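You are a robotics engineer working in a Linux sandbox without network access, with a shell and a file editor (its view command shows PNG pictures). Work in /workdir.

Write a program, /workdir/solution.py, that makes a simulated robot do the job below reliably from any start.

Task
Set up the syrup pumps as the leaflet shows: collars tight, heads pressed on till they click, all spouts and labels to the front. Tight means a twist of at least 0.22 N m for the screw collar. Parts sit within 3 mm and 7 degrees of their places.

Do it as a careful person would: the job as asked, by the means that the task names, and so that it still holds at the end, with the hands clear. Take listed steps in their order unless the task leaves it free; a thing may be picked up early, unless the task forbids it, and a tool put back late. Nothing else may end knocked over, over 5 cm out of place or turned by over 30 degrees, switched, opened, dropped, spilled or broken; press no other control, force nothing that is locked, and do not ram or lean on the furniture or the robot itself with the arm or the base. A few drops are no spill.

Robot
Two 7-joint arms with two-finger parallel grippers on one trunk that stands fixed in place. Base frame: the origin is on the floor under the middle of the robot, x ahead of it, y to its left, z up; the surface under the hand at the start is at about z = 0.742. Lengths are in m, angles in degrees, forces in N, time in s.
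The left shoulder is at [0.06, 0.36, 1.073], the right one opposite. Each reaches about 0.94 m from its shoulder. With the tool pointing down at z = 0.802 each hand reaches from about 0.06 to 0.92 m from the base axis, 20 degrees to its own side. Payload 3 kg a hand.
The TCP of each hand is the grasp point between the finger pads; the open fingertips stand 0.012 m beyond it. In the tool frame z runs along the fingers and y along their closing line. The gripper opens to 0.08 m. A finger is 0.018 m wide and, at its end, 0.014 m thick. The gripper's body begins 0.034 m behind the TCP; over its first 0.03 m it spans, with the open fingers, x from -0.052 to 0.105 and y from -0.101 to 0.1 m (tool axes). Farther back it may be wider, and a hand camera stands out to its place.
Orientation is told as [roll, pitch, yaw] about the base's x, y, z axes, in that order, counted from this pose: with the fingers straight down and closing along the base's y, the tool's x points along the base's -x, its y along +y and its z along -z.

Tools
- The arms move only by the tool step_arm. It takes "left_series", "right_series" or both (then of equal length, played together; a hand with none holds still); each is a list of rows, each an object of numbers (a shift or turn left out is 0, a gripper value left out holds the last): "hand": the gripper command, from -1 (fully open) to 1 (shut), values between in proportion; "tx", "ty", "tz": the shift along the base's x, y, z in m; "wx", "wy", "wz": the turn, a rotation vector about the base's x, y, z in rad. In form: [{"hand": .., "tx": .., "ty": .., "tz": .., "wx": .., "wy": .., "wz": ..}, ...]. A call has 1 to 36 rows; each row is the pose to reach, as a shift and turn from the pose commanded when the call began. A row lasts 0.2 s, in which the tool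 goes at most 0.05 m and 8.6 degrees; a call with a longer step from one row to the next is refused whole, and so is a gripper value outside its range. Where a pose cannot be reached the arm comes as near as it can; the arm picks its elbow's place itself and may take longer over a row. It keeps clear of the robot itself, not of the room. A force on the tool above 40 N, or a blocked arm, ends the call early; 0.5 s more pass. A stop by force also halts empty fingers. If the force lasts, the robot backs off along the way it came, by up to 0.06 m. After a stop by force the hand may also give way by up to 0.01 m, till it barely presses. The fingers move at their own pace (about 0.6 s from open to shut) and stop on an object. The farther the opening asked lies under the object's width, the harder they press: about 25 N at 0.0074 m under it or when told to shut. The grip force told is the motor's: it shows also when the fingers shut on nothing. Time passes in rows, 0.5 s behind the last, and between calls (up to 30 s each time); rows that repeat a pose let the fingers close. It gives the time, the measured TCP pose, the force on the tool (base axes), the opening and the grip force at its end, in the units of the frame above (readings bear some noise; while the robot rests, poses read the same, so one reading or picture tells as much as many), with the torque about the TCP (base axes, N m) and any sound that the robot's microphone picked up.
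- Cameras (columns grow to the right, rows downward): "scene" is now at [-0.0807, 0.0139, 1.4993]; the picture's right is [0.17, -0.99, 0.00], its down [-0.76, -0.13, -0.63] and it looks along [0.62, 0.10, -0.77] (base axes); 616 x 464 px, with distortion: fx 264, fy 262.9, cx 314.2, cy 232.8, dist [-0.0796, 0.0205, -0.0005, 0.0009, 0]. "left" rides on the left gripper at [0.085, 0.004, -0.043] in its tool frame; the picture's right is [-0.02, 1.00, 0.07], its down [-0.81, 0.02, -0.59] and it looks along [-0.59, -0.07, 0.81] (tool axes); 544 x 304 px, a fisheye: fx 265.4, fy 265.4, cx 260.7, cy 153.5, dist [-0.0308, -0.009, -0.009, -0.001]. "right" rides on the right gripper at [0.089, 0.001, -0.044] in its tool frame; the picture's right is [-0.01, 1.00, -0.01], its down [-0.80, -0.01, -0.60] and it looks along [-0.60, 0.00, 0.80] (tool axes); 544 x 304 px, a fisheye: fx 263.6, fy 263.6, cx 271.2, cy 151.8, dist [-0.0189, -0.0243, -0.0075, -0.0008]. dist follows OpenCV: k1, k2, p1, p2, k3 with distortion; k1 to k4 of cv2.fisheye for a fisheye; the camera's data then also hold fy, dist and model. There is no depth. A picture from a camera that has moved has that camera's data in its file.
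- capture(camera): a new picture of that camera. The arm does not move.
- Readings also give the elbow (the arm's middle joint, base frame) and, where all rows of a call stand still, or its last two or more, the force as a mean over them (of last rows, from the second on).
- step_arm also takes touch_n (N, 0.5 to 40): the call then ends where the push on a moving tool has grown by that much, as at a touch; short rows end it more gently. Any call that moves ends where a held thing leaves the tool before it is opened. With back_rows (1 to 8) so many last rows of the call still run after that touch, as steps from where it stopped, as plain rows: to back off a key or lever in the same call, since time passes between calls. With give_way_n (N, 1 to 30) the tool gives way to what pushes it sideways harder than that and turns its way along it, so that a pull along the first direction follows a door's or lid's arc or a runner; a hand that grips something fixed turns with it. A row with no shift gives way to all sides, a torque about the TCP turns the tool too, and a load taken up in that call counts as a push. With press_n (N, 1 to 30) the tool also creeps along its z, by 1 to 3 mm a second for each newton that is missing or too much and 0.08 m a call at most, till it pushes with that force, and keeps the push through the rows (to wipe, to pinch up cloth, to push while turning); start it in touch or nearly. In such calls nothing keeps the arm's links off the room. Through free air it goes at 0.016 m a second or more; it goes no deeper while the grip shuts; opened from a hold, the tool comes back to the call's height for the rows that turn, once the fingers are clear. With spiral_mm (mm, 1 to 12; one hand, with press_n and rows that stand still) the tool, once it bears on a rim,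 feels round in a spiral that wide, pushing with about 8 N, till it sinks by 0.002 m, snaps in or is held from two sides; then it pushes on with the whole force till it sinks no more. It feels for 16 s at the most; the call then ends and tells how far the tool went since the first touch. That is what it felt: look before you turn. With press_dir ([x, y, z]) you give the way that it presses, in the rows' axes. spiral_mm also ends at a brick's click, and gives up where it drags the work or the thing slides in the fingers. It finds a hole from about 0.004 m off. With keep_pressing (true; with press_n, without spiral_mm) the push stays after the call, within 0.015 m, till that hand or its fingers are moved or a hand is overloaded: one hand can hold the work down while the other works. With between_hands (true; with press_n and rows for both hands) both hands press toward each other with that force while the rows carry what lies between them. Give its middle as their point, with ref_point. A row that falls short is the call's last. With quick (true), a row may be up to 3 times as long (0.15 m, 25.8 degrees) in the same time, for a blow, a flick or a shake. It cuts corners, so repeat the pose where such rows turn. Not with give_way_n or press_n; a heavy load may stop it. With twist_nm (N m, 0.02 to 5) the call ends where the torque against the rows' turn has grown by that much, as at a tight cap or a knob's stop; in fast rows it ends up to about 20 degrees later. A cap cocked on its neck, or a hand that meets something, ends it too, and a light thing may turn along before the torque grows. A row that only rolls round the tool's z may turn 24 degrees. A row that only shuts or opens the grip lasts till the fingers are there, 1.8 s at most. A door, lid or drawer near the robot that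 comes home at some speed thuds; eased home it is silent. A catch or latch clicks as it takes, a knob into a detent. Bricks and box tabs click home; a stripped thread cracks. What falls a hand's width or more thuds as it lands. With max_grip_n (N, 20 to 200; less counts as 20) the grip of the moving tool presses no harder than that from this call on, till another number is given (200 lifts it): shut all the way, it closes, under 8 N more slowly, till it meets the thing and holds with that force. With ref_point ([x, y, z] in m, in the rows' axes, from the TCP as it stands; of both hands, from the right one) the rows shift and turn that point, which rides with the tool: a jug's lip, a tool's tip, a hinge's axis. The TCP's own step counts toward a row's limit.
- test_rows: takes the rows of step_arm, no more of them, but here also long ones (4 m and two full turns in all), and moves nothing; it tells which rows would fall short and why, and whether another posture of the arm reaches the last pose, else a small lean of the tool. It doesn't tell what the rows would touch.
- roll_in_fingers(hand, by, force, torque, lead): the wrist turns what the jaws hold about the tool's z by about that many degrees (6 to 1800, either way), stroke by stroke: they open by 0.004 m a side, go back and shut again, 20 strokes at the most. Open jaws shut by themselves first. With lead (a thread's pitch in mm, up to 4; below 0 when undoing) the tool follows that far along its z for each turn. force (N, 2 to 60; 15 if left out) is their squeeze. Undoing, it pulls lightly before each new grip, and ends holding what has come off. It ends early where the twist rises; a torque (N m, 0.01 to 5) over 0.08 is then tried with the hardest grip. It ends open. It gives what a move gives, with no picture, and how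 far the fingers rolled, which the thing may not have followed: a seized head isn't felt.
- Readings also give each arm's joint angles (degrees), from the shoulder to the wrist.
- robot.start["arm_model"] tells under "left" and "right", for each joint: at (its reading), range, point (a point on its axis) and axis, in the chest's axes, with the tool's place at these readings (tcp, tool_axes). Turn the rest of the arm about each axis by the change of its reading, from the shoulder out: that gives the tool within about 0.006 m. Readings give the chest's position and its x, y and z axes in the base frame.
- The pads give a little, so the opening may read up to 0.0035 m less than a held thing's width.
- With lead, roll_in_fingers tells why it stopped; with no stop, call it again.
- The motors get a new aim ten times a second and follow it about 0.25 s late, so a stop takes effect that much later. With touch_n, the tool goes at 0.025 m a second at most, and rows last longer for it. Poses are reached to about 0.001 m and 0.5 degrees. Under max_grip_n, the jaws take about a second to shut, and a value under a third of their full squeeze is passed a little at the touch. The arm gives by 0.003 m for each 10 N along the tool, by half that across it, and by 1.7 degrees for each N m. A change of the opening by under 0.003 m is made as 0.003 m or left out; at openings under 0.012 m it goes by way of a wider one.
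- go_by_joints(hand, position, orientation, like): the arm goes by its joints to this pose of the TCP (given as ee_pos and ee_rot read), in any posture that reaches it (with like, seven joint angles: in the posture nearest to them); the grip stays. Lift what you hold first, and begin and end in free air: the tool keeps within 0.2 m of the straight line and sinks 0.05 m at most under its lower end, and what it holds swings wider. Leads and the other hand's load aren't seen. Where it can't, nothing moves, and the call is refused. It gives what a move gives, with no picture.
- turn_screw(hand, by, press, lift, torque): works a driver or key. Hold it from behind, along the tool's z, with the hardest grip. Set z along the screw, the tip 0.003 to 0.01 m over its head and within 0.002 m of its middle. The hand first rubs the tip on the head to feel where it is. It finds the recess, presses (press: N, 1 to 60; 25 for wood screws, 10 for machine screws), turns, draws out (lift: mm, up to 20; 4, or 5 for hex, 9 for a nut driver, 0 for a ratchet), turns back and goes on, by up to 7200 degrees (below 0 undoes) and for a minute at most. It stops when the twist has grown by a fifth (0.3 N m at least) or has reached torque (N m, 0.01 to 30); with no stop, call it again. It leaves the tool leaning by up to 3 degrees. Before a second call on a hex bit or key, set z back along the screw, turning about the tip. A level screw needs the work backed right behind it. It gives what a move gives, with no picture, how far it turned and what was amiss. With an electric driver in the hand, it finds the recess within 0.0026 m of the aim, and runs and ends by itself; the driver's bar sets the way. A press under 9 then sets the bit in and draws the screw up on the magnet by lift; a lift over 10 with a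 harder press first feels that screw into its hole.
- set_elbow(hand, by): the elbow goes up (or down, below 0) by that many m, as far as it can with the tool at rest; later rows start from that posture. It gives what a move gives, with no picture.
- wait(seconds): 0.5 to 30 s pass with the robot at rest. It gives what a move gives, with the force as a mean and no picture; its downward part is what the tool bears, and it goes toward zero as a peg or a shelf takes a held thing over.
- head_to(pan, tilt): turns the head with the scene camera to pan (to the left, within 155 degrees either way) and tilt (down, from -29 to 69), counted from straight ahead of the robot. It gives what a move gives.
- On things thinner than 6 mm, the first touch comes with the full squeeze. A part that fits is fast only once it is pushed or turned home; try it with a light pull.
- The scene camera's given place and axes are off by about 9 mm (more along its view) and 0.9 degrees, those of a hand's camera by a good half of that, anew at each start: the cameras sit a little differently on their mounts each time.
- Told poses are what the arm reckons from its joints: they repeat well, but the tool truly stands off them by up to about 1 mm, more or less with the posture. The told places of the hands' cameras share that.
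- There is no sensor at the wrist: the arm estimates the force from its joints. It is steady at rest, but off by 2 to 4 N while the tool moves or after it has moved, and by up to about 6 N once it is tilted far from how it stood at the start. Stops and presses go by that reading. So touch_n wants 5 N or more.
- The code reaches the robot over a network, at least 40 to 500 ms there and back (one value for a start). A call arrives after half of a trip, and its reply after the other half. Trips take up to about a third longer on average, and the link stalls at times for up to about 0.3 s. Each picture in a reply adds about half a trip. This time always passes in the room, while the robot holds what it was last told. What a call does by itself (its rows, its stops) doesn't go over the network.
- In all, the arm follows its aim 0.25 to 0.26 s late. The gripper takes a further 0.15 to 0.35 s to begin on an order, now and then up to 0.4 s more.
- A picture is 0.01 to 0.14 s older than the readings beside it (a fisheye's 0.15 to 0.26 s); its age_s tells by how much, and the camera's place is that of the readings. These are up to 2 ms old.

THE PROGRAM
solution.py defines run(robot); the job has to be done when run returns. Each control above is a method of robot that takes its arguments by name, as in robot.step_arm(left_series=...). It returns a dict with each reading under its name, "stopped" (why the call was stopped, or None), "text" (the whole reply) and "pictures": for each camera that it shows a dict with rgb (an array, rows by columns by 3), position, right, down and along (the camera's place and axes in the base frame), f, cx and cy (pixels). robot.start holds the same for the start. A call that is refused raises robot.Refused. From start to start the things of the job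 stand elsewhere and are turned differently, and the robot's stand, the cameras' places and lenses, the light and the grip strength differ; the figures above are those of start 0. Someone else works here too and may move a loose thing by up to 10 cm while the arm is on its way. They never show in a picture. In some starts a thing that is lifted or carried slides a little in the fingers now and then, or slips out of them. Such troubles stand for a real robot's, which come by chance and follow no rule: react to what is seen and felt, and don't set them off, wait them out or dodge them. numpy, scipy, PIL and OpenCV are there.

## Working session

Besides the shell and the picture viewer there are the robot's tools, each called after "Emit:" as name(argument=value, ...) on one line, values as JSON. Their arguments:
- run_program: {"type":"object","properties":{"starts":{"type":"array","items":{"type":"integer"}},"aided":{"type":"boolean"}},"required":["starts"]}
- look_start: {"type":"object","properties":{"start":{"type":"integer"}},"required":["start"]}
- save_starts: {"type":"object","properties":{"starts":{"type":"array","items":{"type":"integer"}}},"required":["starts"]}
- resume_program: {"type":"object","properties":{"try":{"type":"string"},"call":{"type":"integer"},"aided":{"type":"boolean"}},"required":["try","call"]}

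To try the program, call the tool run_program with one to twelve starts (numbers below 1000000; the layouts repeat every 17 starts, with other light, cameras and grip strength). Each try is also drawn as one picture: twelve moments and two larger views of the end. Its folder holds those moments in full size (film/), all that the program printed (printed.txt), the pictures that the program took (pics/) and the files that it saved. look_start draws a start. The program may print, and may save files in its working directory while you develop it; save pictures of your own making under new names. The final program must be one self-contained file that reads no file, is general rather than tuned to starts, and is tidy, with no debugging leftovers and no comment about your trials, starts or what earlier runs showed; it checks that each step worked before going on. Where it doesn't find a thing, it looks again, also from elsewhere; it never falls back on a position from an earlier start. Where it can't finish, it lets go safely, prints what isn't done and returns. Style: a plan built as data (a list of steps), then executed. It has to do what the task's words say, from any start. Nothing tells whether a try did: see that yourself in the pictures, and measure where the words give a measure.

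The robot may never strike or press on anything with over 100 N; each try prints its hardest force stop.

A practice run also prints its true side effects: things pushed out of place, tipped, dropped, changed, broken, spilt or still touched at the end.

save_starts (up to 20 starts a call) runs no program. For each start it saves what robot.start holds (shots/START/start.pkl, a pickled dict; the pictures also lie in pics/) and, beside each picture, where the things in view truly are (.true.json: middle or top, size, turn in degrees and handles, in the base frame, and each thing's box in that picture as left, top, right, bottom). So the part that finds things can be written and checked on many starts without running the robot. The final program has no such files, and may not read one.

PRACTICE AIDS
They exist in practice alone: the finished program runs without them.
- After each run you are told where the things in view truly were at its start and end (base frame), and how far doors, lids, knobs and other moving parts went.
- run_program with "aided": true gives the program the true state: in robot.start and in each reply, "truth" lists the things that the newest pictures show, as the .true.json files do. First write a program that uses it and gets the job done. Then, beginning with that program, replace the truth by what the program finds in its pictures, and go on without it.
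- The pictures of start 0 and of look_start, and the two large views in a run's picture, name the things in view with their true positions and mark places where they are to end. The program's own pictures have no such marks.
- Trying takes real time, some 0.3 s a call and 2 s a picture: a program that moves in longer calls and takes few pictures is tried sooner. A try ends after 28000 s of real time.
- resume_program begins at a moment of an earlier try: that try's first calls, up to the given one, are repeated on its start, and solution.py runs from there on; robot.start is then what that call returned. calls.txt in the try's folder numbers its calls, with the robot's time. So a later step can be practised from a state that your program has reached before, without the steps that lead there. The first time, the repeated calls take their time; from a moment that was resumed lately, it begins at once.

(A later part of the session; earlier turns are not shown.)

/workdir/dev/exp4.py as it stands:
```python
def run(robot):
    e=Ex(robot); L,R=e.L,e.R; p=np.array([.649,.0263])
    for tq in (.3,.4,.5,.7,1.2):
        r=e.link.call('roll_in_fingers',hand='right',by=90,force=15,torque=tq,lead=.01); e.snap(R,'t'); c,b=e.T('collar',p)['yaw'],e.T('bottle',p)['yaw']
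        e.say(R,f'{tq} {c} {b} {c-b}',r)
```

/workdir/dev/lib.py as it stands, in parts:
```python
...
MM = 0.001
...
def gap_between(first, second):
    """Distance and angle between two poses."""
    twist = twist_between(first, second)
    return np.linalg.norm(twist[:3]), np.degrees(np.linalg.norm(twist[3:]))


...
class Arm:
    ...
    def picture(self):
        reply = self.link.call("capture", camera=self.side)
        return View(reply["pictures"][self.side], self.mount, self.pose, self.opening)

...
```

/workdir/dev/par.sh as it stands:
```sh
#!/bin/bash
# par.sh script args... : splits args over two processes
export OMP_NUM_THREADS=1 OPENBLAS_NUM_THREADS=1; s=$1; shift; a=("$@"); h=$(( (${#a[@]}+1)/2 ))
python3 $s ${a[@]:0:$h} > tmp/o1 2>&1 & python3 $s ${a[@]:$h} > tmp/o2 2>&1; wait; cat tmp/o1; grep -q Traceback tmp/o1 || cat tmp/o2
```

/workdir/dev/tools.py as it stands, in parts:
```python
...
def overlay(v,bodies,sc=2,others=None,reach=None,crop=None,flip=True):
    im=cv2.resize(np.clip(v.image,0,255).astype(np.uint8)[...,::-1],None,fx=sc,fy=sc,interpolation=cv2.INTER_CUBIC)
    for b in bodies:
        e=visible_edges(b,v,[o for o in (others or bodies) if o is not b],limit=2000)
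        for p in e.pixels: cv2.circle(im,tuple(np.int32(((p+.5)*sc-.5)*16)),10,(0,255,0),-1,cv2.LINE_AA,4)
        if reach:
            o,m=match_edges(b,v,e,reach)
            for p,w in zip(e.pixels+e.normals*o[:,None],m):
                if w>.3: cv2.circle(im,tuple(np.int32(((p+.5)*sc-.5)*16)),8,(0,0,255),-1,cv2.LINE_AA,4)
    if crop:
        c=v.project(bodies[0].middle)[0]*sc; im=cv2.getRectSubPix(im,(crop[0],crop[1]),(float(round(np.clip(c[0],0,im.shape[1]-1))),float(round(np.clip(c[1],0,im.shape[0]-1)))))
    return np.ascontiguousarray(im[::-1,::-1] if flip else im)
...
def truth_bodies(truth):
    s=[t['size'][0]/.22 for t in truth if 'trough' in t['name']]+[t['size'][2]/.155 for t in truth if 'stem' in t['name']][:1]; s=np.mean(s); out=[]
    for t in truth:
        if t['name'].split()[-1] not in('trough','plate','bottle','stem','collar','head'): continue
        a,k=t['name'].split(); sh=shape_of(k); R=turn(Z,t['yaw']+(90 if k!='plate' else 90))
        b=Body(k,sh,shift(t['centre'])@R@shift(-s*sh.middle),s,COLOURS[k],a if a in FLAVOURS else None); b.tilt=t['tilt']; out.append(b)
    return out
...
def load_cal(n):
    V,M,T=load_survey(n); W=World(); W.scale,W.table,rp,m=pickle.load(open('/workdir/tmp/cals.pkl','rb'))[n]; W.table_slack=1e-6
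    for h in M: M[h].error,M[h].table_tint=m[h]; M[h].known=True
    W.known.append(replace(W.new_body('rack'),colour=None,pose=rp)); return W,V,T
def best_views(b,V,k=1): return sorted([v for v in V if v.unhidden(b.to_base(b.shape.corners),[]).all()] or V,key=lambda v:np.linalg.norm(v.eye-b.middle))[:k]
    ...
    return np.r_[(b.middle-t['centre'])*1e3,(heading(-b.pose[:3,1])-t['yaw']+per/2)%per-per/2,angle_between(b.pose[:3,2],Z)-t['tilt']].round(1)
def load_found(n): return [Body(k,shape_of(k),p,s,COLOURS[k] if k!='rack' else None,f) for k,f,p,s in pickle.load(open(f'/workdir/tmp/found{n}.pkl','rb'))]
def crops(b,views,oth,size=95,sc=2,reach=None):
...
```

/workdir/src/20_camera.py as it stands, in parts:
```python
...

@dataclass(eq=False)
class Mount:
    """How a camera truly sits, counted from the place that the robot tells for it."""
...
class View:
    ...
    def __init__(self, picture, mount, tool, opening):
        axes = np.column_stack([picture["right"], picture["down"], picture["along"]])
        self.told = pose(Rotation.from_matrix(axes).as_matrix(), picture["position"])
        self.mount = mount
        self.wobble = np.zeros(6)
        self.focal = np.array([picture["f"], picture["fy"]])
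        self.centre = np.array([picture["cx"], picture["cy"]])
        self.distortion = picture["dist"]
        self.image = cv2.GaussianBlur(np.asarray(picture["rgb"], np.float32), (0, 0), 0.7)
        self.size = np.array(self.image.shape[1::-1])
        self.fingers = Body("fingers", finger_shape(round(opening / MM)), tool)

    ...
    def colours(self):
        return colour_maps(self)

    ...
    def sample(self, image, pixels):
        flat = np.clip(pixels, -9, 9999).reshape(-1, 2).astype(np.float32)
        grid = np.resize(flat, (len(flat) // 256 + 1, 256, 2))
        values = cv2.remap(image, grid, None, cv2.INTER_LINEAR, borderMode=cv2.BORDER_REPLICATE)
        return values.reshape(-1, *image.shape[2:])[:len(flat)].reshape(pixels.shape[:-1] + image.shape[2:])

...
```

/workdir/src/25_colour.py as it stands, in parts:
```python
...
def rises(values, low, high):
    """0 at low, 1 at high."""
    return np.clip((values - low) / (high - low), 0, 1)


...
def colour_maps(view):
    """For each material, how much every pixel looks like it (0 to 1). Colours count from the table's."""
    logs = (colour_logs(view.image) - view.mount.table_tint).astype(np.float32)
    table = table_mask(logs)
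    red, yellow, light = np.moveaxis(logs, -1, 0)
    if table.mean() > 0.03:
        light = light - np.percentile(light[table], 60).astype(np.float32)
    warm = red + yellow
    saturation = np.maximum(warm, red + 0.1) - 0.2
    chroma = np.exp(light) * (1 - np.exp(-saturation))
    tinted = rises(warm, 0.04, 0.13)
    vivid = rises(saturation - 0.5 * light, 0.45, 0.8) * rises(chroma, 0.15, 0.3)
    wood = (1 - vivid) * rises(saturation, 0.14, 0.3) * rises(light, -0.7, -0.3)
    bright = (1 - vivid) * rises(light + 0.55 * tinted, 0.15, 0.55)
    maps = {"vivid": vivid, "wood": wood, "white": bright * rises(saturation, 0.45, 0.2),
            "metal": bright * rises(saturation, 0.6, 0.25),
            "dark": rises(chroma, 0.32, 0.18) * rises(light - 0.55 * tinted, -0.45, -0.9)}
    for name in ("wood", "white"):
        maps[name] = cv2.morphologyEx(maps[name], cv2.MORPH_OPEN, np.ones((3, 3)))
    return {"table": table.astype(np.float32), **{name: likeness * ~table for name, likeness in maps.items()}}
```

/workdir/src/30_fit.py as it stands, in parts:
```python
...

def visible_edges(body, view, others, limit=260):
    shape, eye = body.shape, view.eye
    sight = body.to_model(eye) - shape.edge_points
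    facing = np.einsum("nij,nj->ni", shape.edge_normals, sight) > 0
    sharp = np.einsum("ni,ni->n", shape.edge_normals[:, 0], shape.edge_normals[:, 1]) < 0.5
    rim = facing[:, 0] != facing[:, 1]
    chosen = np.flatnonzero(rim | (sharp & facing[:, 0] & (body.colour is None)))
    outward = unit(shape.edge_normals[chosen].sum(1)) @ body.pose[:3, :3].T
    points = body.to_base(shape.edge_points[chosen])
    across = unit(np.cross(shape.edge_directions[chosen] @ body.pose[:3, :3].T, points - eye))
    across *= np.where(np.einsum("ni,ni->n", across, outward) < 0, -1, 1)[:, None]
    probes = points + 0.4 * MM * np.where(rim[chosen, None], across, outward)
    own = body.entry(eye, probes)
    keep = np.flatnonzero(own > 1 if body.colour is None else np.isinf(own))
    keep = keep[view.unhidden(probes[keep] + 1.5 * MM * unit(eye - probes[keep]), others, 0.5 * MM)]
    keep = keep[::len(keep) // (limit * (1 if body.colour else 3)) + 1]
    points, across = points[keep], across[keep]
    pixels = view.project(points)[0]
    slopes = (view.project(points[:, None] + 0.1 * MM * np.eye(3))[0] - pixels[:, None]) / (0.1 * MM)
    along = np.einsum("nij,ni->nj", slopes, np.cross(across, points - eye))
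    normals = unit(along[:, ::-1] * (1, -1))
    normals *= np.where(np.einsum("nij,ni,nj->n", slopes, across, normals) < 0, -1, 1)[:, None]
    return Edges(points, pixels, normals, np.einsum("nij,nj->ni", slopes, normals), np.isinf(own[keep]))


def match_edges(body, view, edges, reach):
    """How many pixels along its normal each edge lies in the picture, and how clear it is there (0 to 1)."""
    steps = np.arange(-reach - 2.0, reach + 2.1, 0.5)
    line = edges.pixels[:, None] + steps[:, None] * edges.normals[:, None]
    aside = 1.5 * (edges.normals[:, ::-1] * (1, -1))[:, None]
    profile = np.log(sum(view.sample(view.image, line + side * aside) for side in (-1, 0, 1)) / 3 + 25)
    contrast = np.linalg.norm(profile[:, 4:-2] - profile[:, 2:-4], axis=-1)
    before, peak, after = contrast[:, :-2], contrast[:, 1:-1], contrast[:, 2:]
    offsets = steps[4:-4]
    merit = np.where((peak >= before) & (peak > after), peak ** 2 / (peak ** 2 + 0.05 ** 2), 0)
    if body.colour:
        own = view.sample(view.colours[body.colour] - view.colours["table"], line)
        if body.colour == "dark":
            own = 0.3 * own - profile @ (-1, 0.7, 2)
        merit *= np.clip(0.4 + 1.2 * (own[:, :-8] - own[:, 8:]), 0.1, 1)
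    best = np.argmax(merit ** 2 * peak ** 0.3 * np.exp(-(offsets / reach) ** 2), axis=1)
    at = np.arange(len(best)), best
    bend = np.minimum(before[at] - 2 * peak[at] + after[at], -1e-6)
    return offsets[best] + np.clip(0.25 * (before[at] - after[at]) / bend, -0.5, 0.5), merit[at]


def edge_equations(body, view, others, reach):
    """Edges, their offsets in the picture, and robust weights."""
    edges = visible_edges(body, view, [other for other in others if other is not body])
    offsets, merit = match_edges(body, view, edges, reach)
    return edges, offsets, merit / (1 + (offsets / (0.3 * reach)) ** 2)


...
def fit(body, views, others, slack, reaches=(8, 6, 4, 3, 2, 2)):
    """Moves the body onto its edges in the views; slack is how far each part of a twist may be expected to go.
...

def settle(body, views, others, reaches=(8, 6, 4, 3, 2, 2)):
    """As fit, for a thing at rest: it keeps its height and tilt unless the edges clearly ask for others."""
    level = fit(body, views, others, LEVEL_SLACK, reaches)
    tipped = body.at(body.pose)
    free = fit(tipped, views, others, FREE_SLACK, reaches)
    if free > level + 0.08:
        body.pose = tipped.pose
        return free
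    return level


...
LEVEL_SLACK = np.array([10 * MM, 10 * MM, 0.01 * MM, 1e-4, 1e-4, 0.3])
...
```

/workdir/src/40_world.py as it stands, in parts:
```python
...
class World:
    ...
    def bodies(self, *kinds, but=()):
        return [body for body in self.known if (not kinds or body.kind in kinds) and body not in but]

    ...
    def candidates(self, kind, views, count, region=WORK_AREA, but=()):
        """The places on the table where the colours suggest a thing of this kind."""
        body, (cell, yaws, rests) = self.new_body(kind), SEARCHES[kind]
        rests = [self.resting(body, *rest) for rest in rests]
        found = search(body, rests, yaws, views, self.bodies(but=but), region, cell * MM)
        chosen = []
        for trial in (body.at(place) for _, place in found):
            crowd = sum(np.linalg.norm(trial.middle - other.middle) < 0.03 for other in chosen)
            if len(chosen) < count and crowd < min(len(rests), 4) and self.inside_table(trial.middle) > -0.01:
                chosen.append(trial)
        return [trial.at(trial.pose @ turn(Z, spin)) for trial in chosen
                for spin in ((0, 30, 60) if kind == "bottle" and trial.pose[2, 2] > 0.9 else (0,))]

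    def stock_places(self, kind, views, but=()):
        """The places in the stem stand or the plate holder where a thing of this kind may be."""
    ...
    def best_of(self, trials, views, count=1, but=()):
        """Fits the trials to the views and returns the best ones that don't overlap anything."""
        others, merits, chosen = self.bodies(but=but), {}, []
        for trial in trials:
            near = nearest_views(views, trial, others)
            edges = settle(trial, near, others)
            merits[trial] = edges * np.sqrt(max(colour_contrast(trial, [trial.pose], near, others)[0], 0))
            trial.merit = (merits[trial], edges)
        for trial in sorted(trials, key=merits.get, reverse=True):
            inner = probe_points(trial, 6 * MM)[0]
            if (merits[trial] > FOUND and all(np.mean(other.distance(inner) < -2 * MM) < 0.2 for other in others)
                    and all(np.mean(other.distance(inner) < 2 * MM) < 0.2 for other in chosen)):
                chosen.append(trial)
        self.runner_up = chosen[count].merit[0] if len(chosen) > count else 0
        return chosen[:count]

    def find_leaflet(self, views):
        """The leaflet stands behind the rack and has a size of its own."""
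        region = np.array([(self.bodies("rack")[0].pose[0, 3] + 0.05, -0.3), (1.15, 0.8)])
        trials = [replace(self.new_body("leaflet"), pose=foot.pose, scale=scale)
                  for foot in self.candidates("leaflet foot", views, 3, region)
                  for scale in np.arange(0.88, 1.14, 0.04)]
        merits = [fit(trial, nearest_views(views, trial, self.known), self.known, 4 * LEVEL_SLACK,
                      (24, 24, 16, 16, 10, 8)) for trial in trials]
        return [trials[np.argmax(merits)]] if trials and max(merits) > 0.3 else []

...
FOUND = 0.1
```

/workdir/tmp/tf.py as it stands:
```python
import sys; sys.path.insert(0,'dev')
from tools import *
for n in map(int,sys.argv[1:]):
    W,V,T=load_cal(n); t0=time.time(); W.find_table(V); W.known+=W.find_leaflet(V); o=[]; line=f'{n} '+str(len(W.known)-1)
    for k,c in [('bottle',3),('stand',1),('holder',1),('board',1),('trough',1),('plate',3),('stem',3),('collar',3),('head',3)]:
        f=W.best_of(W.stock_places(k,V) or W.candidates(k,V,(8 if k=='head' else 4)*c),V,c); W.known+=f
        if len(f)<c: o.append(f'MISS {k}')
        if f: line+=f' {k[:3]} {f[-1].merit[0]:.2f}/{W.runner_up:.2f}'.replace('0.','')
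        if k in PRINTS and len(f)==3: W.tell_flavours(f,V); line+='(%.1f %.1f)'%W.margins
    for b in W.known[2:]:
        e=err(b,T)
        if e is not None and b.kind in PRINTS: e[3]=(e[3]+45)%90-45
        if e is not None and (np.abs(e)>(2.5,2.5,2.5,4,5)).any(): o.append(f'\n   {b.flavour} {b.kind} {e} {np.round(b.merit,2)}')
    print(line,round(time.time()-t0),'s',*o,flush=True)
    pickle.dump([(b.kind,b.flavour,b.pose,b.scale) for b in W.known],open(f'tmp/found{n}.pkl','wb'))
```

```bash
cd /workdir && python3 - <<'E'
s=open('src/25_colour.py').read()
s=s.replace('''rises(chroma, 0.32, 0.18) * rises(light - 0.55 * tinted, -0.45, -0.9)}''','''rises(chroma, 0.36, 0.2) * rises(light - tinted, -0.65, -1.3)}''')
open('src/25_colour.py','w').write(s)
s=open('src/30_fit.py').read()
s=s.replace('''def settle(body, views, others, reaches=(8, 6, 4, 3, 2, 2)):''','''def settle(body, views, others):''').replace('''    level = fit(body, views, others, LEVEL_SLACK, reaches)''','''    reaches = (20, 20, 14, 14, 10) * (body.kind in ("rack", "stand", "board", "holder")) + (10, 8, 6, 4, 3, 2, 2)
    level = fit(body, views, others, LEVEL_SLACK, reaches)''').replace("FREE_SLACK, reaches)\n    if free","FREE_SLACK)\n    if free")
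open('src/30_fit.py','w').write(s)
s=open('src/40_world.py').read()
s=s.replace("np.linalg.norm(trial.middle - other.middle) < 0.03","gap_between(trial.pose, other.pose)[0] < 0.03")
s=s.replace("if (merits[trial] > FOUND and all(","if (merits[trial] > max([FOUND] + [0.5 * merits[best] for best in chosen]) and all(")
s=s.replace('''    def find_leaflet(''','''    def gather(self, kind, count, views):
        """Adds things of this kind until so many are known; returns whether they are."""
        for attempt in range(count + 1):
            missing = count - len(self.bodies(kind))
            if missing:
                trials = self.candidates(kind, views, 6 + 4 * missing) if attempt else self.stock_places(kind, views)
                self.known += self.best_of(trials, views, missing)
        return len(self.bodies(kind)) == count

    def find_leaflet(''')
open('src/40_world.py','w').write(s)
s=open('tmp/tf.py').read()
s=s.replace("f=W.best_of(W.stock_places(k,V) or W.candidates(k,V,(8 if k=='head' else 4)*c),V,c); W.known+=f","W.gather(k,c,V); f=W.bodies(k)")
open('tmp/tf.py','w').write(s)
E
dev/build.sh dev/exp_base.py dev/exp4.py; dev/par.sh tmp/tf.py 34 35 36 23 24 25 26 27 28 29 30 31 20 21 22
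```

```text
34 1 bot 22/00(1.4 2.7) sta 42/00 hol 36/00 boa 44/00 tro 21/00 pla 25/00(1.0 1.5) ste 18/00 col 56/00 hea 22/12 51 s 
   None trough [ 4.2  1.4 -0.  -1.1  0. ] [0.21 0.26] 
   honey plate [ 1.4  0.4 -3.6  0.8  6.9] [0.31 0.43] 
   maple plate [ 2.2  6.3 -2.2 -1.7  2.6] [0.25 0.4 ] 
   None head [-267.4  -99.     0.1   56.     0. ] [0.22 0.35]
35 1 bot 22/15(1.4 2.1) sta 49/00 hol 47/00 boa 35/00 tro 34/00 pla 46/00(1.1 1.8) ste 36/00 col 52/00 hea 54/00 45 s 
   None trough [ 2.9 -1.6 -0.4  0.6  0. ] [0.34 0.37] 
   maple plate [ 1.9  0.  -4.9  0.5  5.4] [0.47 0.63] 
   berry plate [ 2.6 -0.9 -5.2  0.7  1.8] [0.46 0.61]
36 1 bot 18/00(1.1 1.9) sta 35/00 hol 26/00 boa 16/11 tro 27/00 pla 42/00(1.3 2.2) ste 28/00 col 63/00 hea 60/00 47 s 
   None trough [ 7.4  3.1  7.  -2.5  2.5] [0.27 0.36]
23 1 bot 26/00(1.9 2.2) sta 32/00 hol 31/16 boa 28/00 tro 27/00 pla 37/00(1.0 1.7) ste 24/00 col 38/00 hea 40/00 43 s 
   None trough [-0.9 -0.3 -1.8 -0.7 13.5] [0.27 0.43] 
   honey plate [ 1.1 -1.8 -5.3  0.3  1. ] [0.42 0.52] 
   berry plate [ 0.5  1.3 -3.5  1.5  3.3] [0.37 0.49]
24 1 bot 24/00(1.6 2.3) sta 53/00 hol 31/00 boa 12/00 tro 32/00 pla 38/00(0.9 1.4) ste 34/00 col 54/00 hea 42/00 42 s 
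   None trough [-1.6  0.1 -1.7  0.   9.6] [0.32 0.53] 
   maple plate [ 0.1  0.8 -2.6 -0.3  1.6] [0.57 0.67] 
   berry plate [ 0.4 -0.  -2.6 -1.1  1.6] [0.51 0.64] 
   honey plate [ 0.3  1.  -4.6  0.6  4.1] [0.38 0.48]
25 1 bot 22/00(1.3 2.2) sta 44/00 hol 42/00 boa 46/00 tro 43/00 pla 35/00(0.9 1.5) ste 36/00 col 50/00 hea 47/00 43 s 
   None trough [ 1.1 -0.8 -0.5  0.5  8.8] [0.43 0.53] 
   berry plate [ 1.3 -0.3 -3.5  0.8  1.2] [0.44 0.59]
26 1 bot 28/00(1.3 2.9) sta 47/00 hol 41/00 boa 40/00 tro 23/00 pla 38/00(1.2 1.9) ste 37/00 col 46/00 hea 31/00 44 s 
   None trough [ 1.7  0.1  1.2 -1.3 11.6] [0.23 0.37] 
   None collar [ 0.8  0.2 -2.2  0.   6.7] [0.59 0.7 ] 
   None head [ 1.6 -0.3 -4.6 -2.4 -5.9] [0.36 0.47] 
   None head [ 1.9  6.8  0.6 -1.7 75. ] [0.31 0.45]
27 1 bot 16/00(1.1 1.9) sta 40/00 hol 35/00 boa 24/00 tro 41/00 pla 40/00(1.3 2.0) ste 27/00 col 61/00 hea 44/00 41 s 
   None trough [ 3.6 -1.1 -0.6 -0.1  0. ] [0.41 0.46] 
   None collar [ 0.3  0.3 -0.4  0.   6.8] [0.63 0.71] 
   None head [ 1.1  0.6 -2.8  1.1  2.9] [0.44 0.62]
28 1 bot 21/00(1.0 2.0) sta 48/00 hol 26/00 boa 37/00 tro 28/00 pla 36/00(1.1 1.8) ste 32/00 col 56/00 hea 57/00 43 s 
   maple plate [ 0.1 -0.4 -3.1 -1.1  2.3] [0.36 0.52]
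29 1 bot 26/00(1.8 2.5) sta 41/00 hol 31/16 boa 26/00 tro 37/00 pla 36/18(0.9 1.5) ste 22/00 col 48/00 hea 48/00 46 s 
   None trough [-1.   1.  -2.8  0.5 14.1] [0.37 0.59] 
   maple plate [ 0.2  0.4 -2.8  0.1  0.9] [0.46 0.58] 
   berry plate [ 0.  -0.7 -3.5  0.6  1.4] [0.41 0.55] 
   None collar [-0.   0.8 -1.9 -0.   8.9] [0.56 0.64]
30 1 bot 27/00(1.1 3.5) sta 47/00 hol 25/14 boa 31/00 tro 35/00 pla 38/00(1.0 1.4) ste 25/00 col 52/00 hea 34/00 45 s 
   None trough [-0.6  0.5 -2.1 -0.1 13.1] [0.35 0.54] 
   None head [ 0.5 -0.8 -3.2  0.9 -5. ] [0.34 0.5 ]
31 1 bot 22/00(1.2 1.7) sta 43/00 hol 43/00 boa 33/27 tro 31/00 pla 35/00(1.4 1.8) ste 26/00 col 51/00 hea 46/00 44 s
20 1 bot 25/00(1.7 2.3) sta 45/00 hol 31/00 boa 20/00 tro 40/00 pla 25/00(1.2 1.9) ste 23/00 col 48/00 hea 54/00 43 s 
   None trough [-1.2  0.7 -2.2  0.3 11.3] [0.4  0.57] 
   maple plate [ 0.1 -0.6 -3.   1.   1.6] [0.39 0.57] 
   None head [-0.  -0.1 -3.4  0.3  1.8] [0.55 0.69]
21 1 bot 14/00(1.2 2.3) sta 43/00 hol 44/00 boa 29/00 tro 41/00 pla 31/00(0.7 1.3) ste 40/00 col 52/00 hea 46/00 48 s 
   honey plate [-0.3 -0.3 -5.7 -0.2  7.3] [0.41 0.51] 
   berry plate [-0.5 -0.4 -2.6  0.3  1.2] [0.39 0.58]
22 1 bot 32/00(1.4 2.5) sta 51/00 hol 46/00 boa 15/00 tro 44/00 pla 37/00(1.1 1.6) ste 35/00 col 58/00 hea 49/00 40 s 
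   None trough [-0.1  0.9 -0.9 -0.7 12.5] [0.44 0.54]
```

```bash
cd /workdir && python3 - <<'E'
s=open('src/30_fit.py').read()
s=s.replace("def visible_edges(body, view, others, limit=260):\n",'def visible_edges(body, view, others, inner=False, limit=260):\n    """Points on the body\'s outline and, if asked, on its inner edges."""\n')
s=s.replace("(body.colour is None)))","inner))").replace("own > 1 if body.colour is None else","own > 1 if inner else").replace("(1 if body.colour else 3)","(3 if inner else 1)")
s=s.replace("    edges = visible_edges(body, view, [other for other in others if other is not body])","    inner = body.kind in (\"rack\", \"trough\") and reach <= 3\n    edges = visible_edges(body, view, [other for other in others if other is not body], inner)")
a=s.index("    profile = np.log("); b=s.index("    best = np.argmax")
s=s[:a]+'''    profile = sum(view.sample(view.light, line + side * aside) for side in (-1, 0, 1)) / 3
    change = np.linalg.norm(profile[:, 4:-2] - profile[:, 2:-4], axis=-1)
    before, peak, after = change[:, :-2], change[:, 1:-1], change[:, 2:]
    logs = np.log(profile ** (1 / GAMMA) + 25)
    contrast = np.linalg.norm(logs[:, 6:-2] - logs[:, 2:-6], axis=-1)
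    own = view.sample(view.colours[body.colour] - view.colours["table"], line)
    if body.colour == "dark":
        own = 0.3 * own - logs @ (-1, 0.7, 2)
    right_way = np.where(edges.outline[:, None], np.clip(0.4 + 1.2 * (own[:, :-8] - own[:, 8:]), 0.1, 1), 1)
    merit = ((peak >= before) & (peak > after)) * right_way * contrast ** 2 / (contrast ** 2 + 0.09 ** 2)
    offsets = steps[4:-4]
'''+s[b:]
s=s.replace("merit ** 2 * peak ** 0.3","merit ** 2 * contrast ** 0.3")
open('src/30_fit.py','w').write(s)
s=open('src/20_camera.py').read()
s=s.replace('''        self.image = cv2.GaussianBlur(np.asarray(picture["rgb"], np.float32), (0, 0), 0.7)
''','''        self.light = cv2.GaussianBlur(np.asarray(picture["rgb"], np.float32) ** GAMMA, (0, 0), 0.7)
        self.image = self.light ** (1 / GAMMA)
''').replace("@dataclass(eq=False)\nclass Mount","GAMMA = 2.2\n\n\n@dataclass(eq=False)\nclass Mount")
open('src/20_camera.py','w').write(s)
s=open('dev/tools.py').read()
s=s.replace("colour=None,pose=rp","pose=rp").replace("COLOURS[k] if k!='rack' else None","COLOURS[k]").replace("if o is not b],limit=2000)","if o is not b],b.kind in('rack','trough'),2000)")
open('dev/tools.py','w').write(s)
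E
dev/build.sh dev/exp_base.py dev/exp4.py
cat > tmp/t.py <<'E'
import sys; sys.path.insert(0,'dev')
from tools import *
for G in map(float,sys.argv[1:]):
    lib.GAMMA=G; S={}
    for n in (34,35,36,23,24,25,27,28):
        W,V,T=load_cal(n); F=load_found(n); B=[b for b in truth_bodies(T) if b.tilt<2]; oth=[x for x in F if x.kind in('rack','stand','holder','board')]+B
        for b in B:
            if b.kind=='trough': continue
            c=fit(b,V,oth,LEVEL_SLACK,(3,2))
            for v in V:
                e,o,w=edge_equations(b,v,oth,3)
                if w.sum()>20: S.setdefault(b.kind,[]).append((265*MM/np.linalg.norm(v.eye-b.middle),np.average(o,weights=w),c))
    print(G,[(k,np.polyfit(*np.array(a).T[:2],1).round(2),np.array(a)[:,2].mean().round(2)) for k,a in S.items()])
E
dev/par.sh tmp/t.py 1 2.2 | sed 's/array//g;s/np.float64//g'
```

```text
1.0 [('plate', ([ 0.18, -0.16]), (0.52)), ('bottle', ([ 0.1 , -0.19]), (0.53)), ('stem', ([-0.35,  0.13]), (0.47)), ('collar', ([ 0.49, -0.35]), (0.69)), ('head', ([ 0.17, -0.13]), (0.65))]
2.2 [('plate', ([ 0.1 , -0.04]), (0.49)), ('bottle', ([-0.03,  0.03]), (0.52)), ('stem', ([-0.29,  0.04]), (0.44)), ('collar', ([ 0.37, -0.1 ]), (0.68)), ('head', ([ 0.3 , -0.06]), (0.64))]
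```

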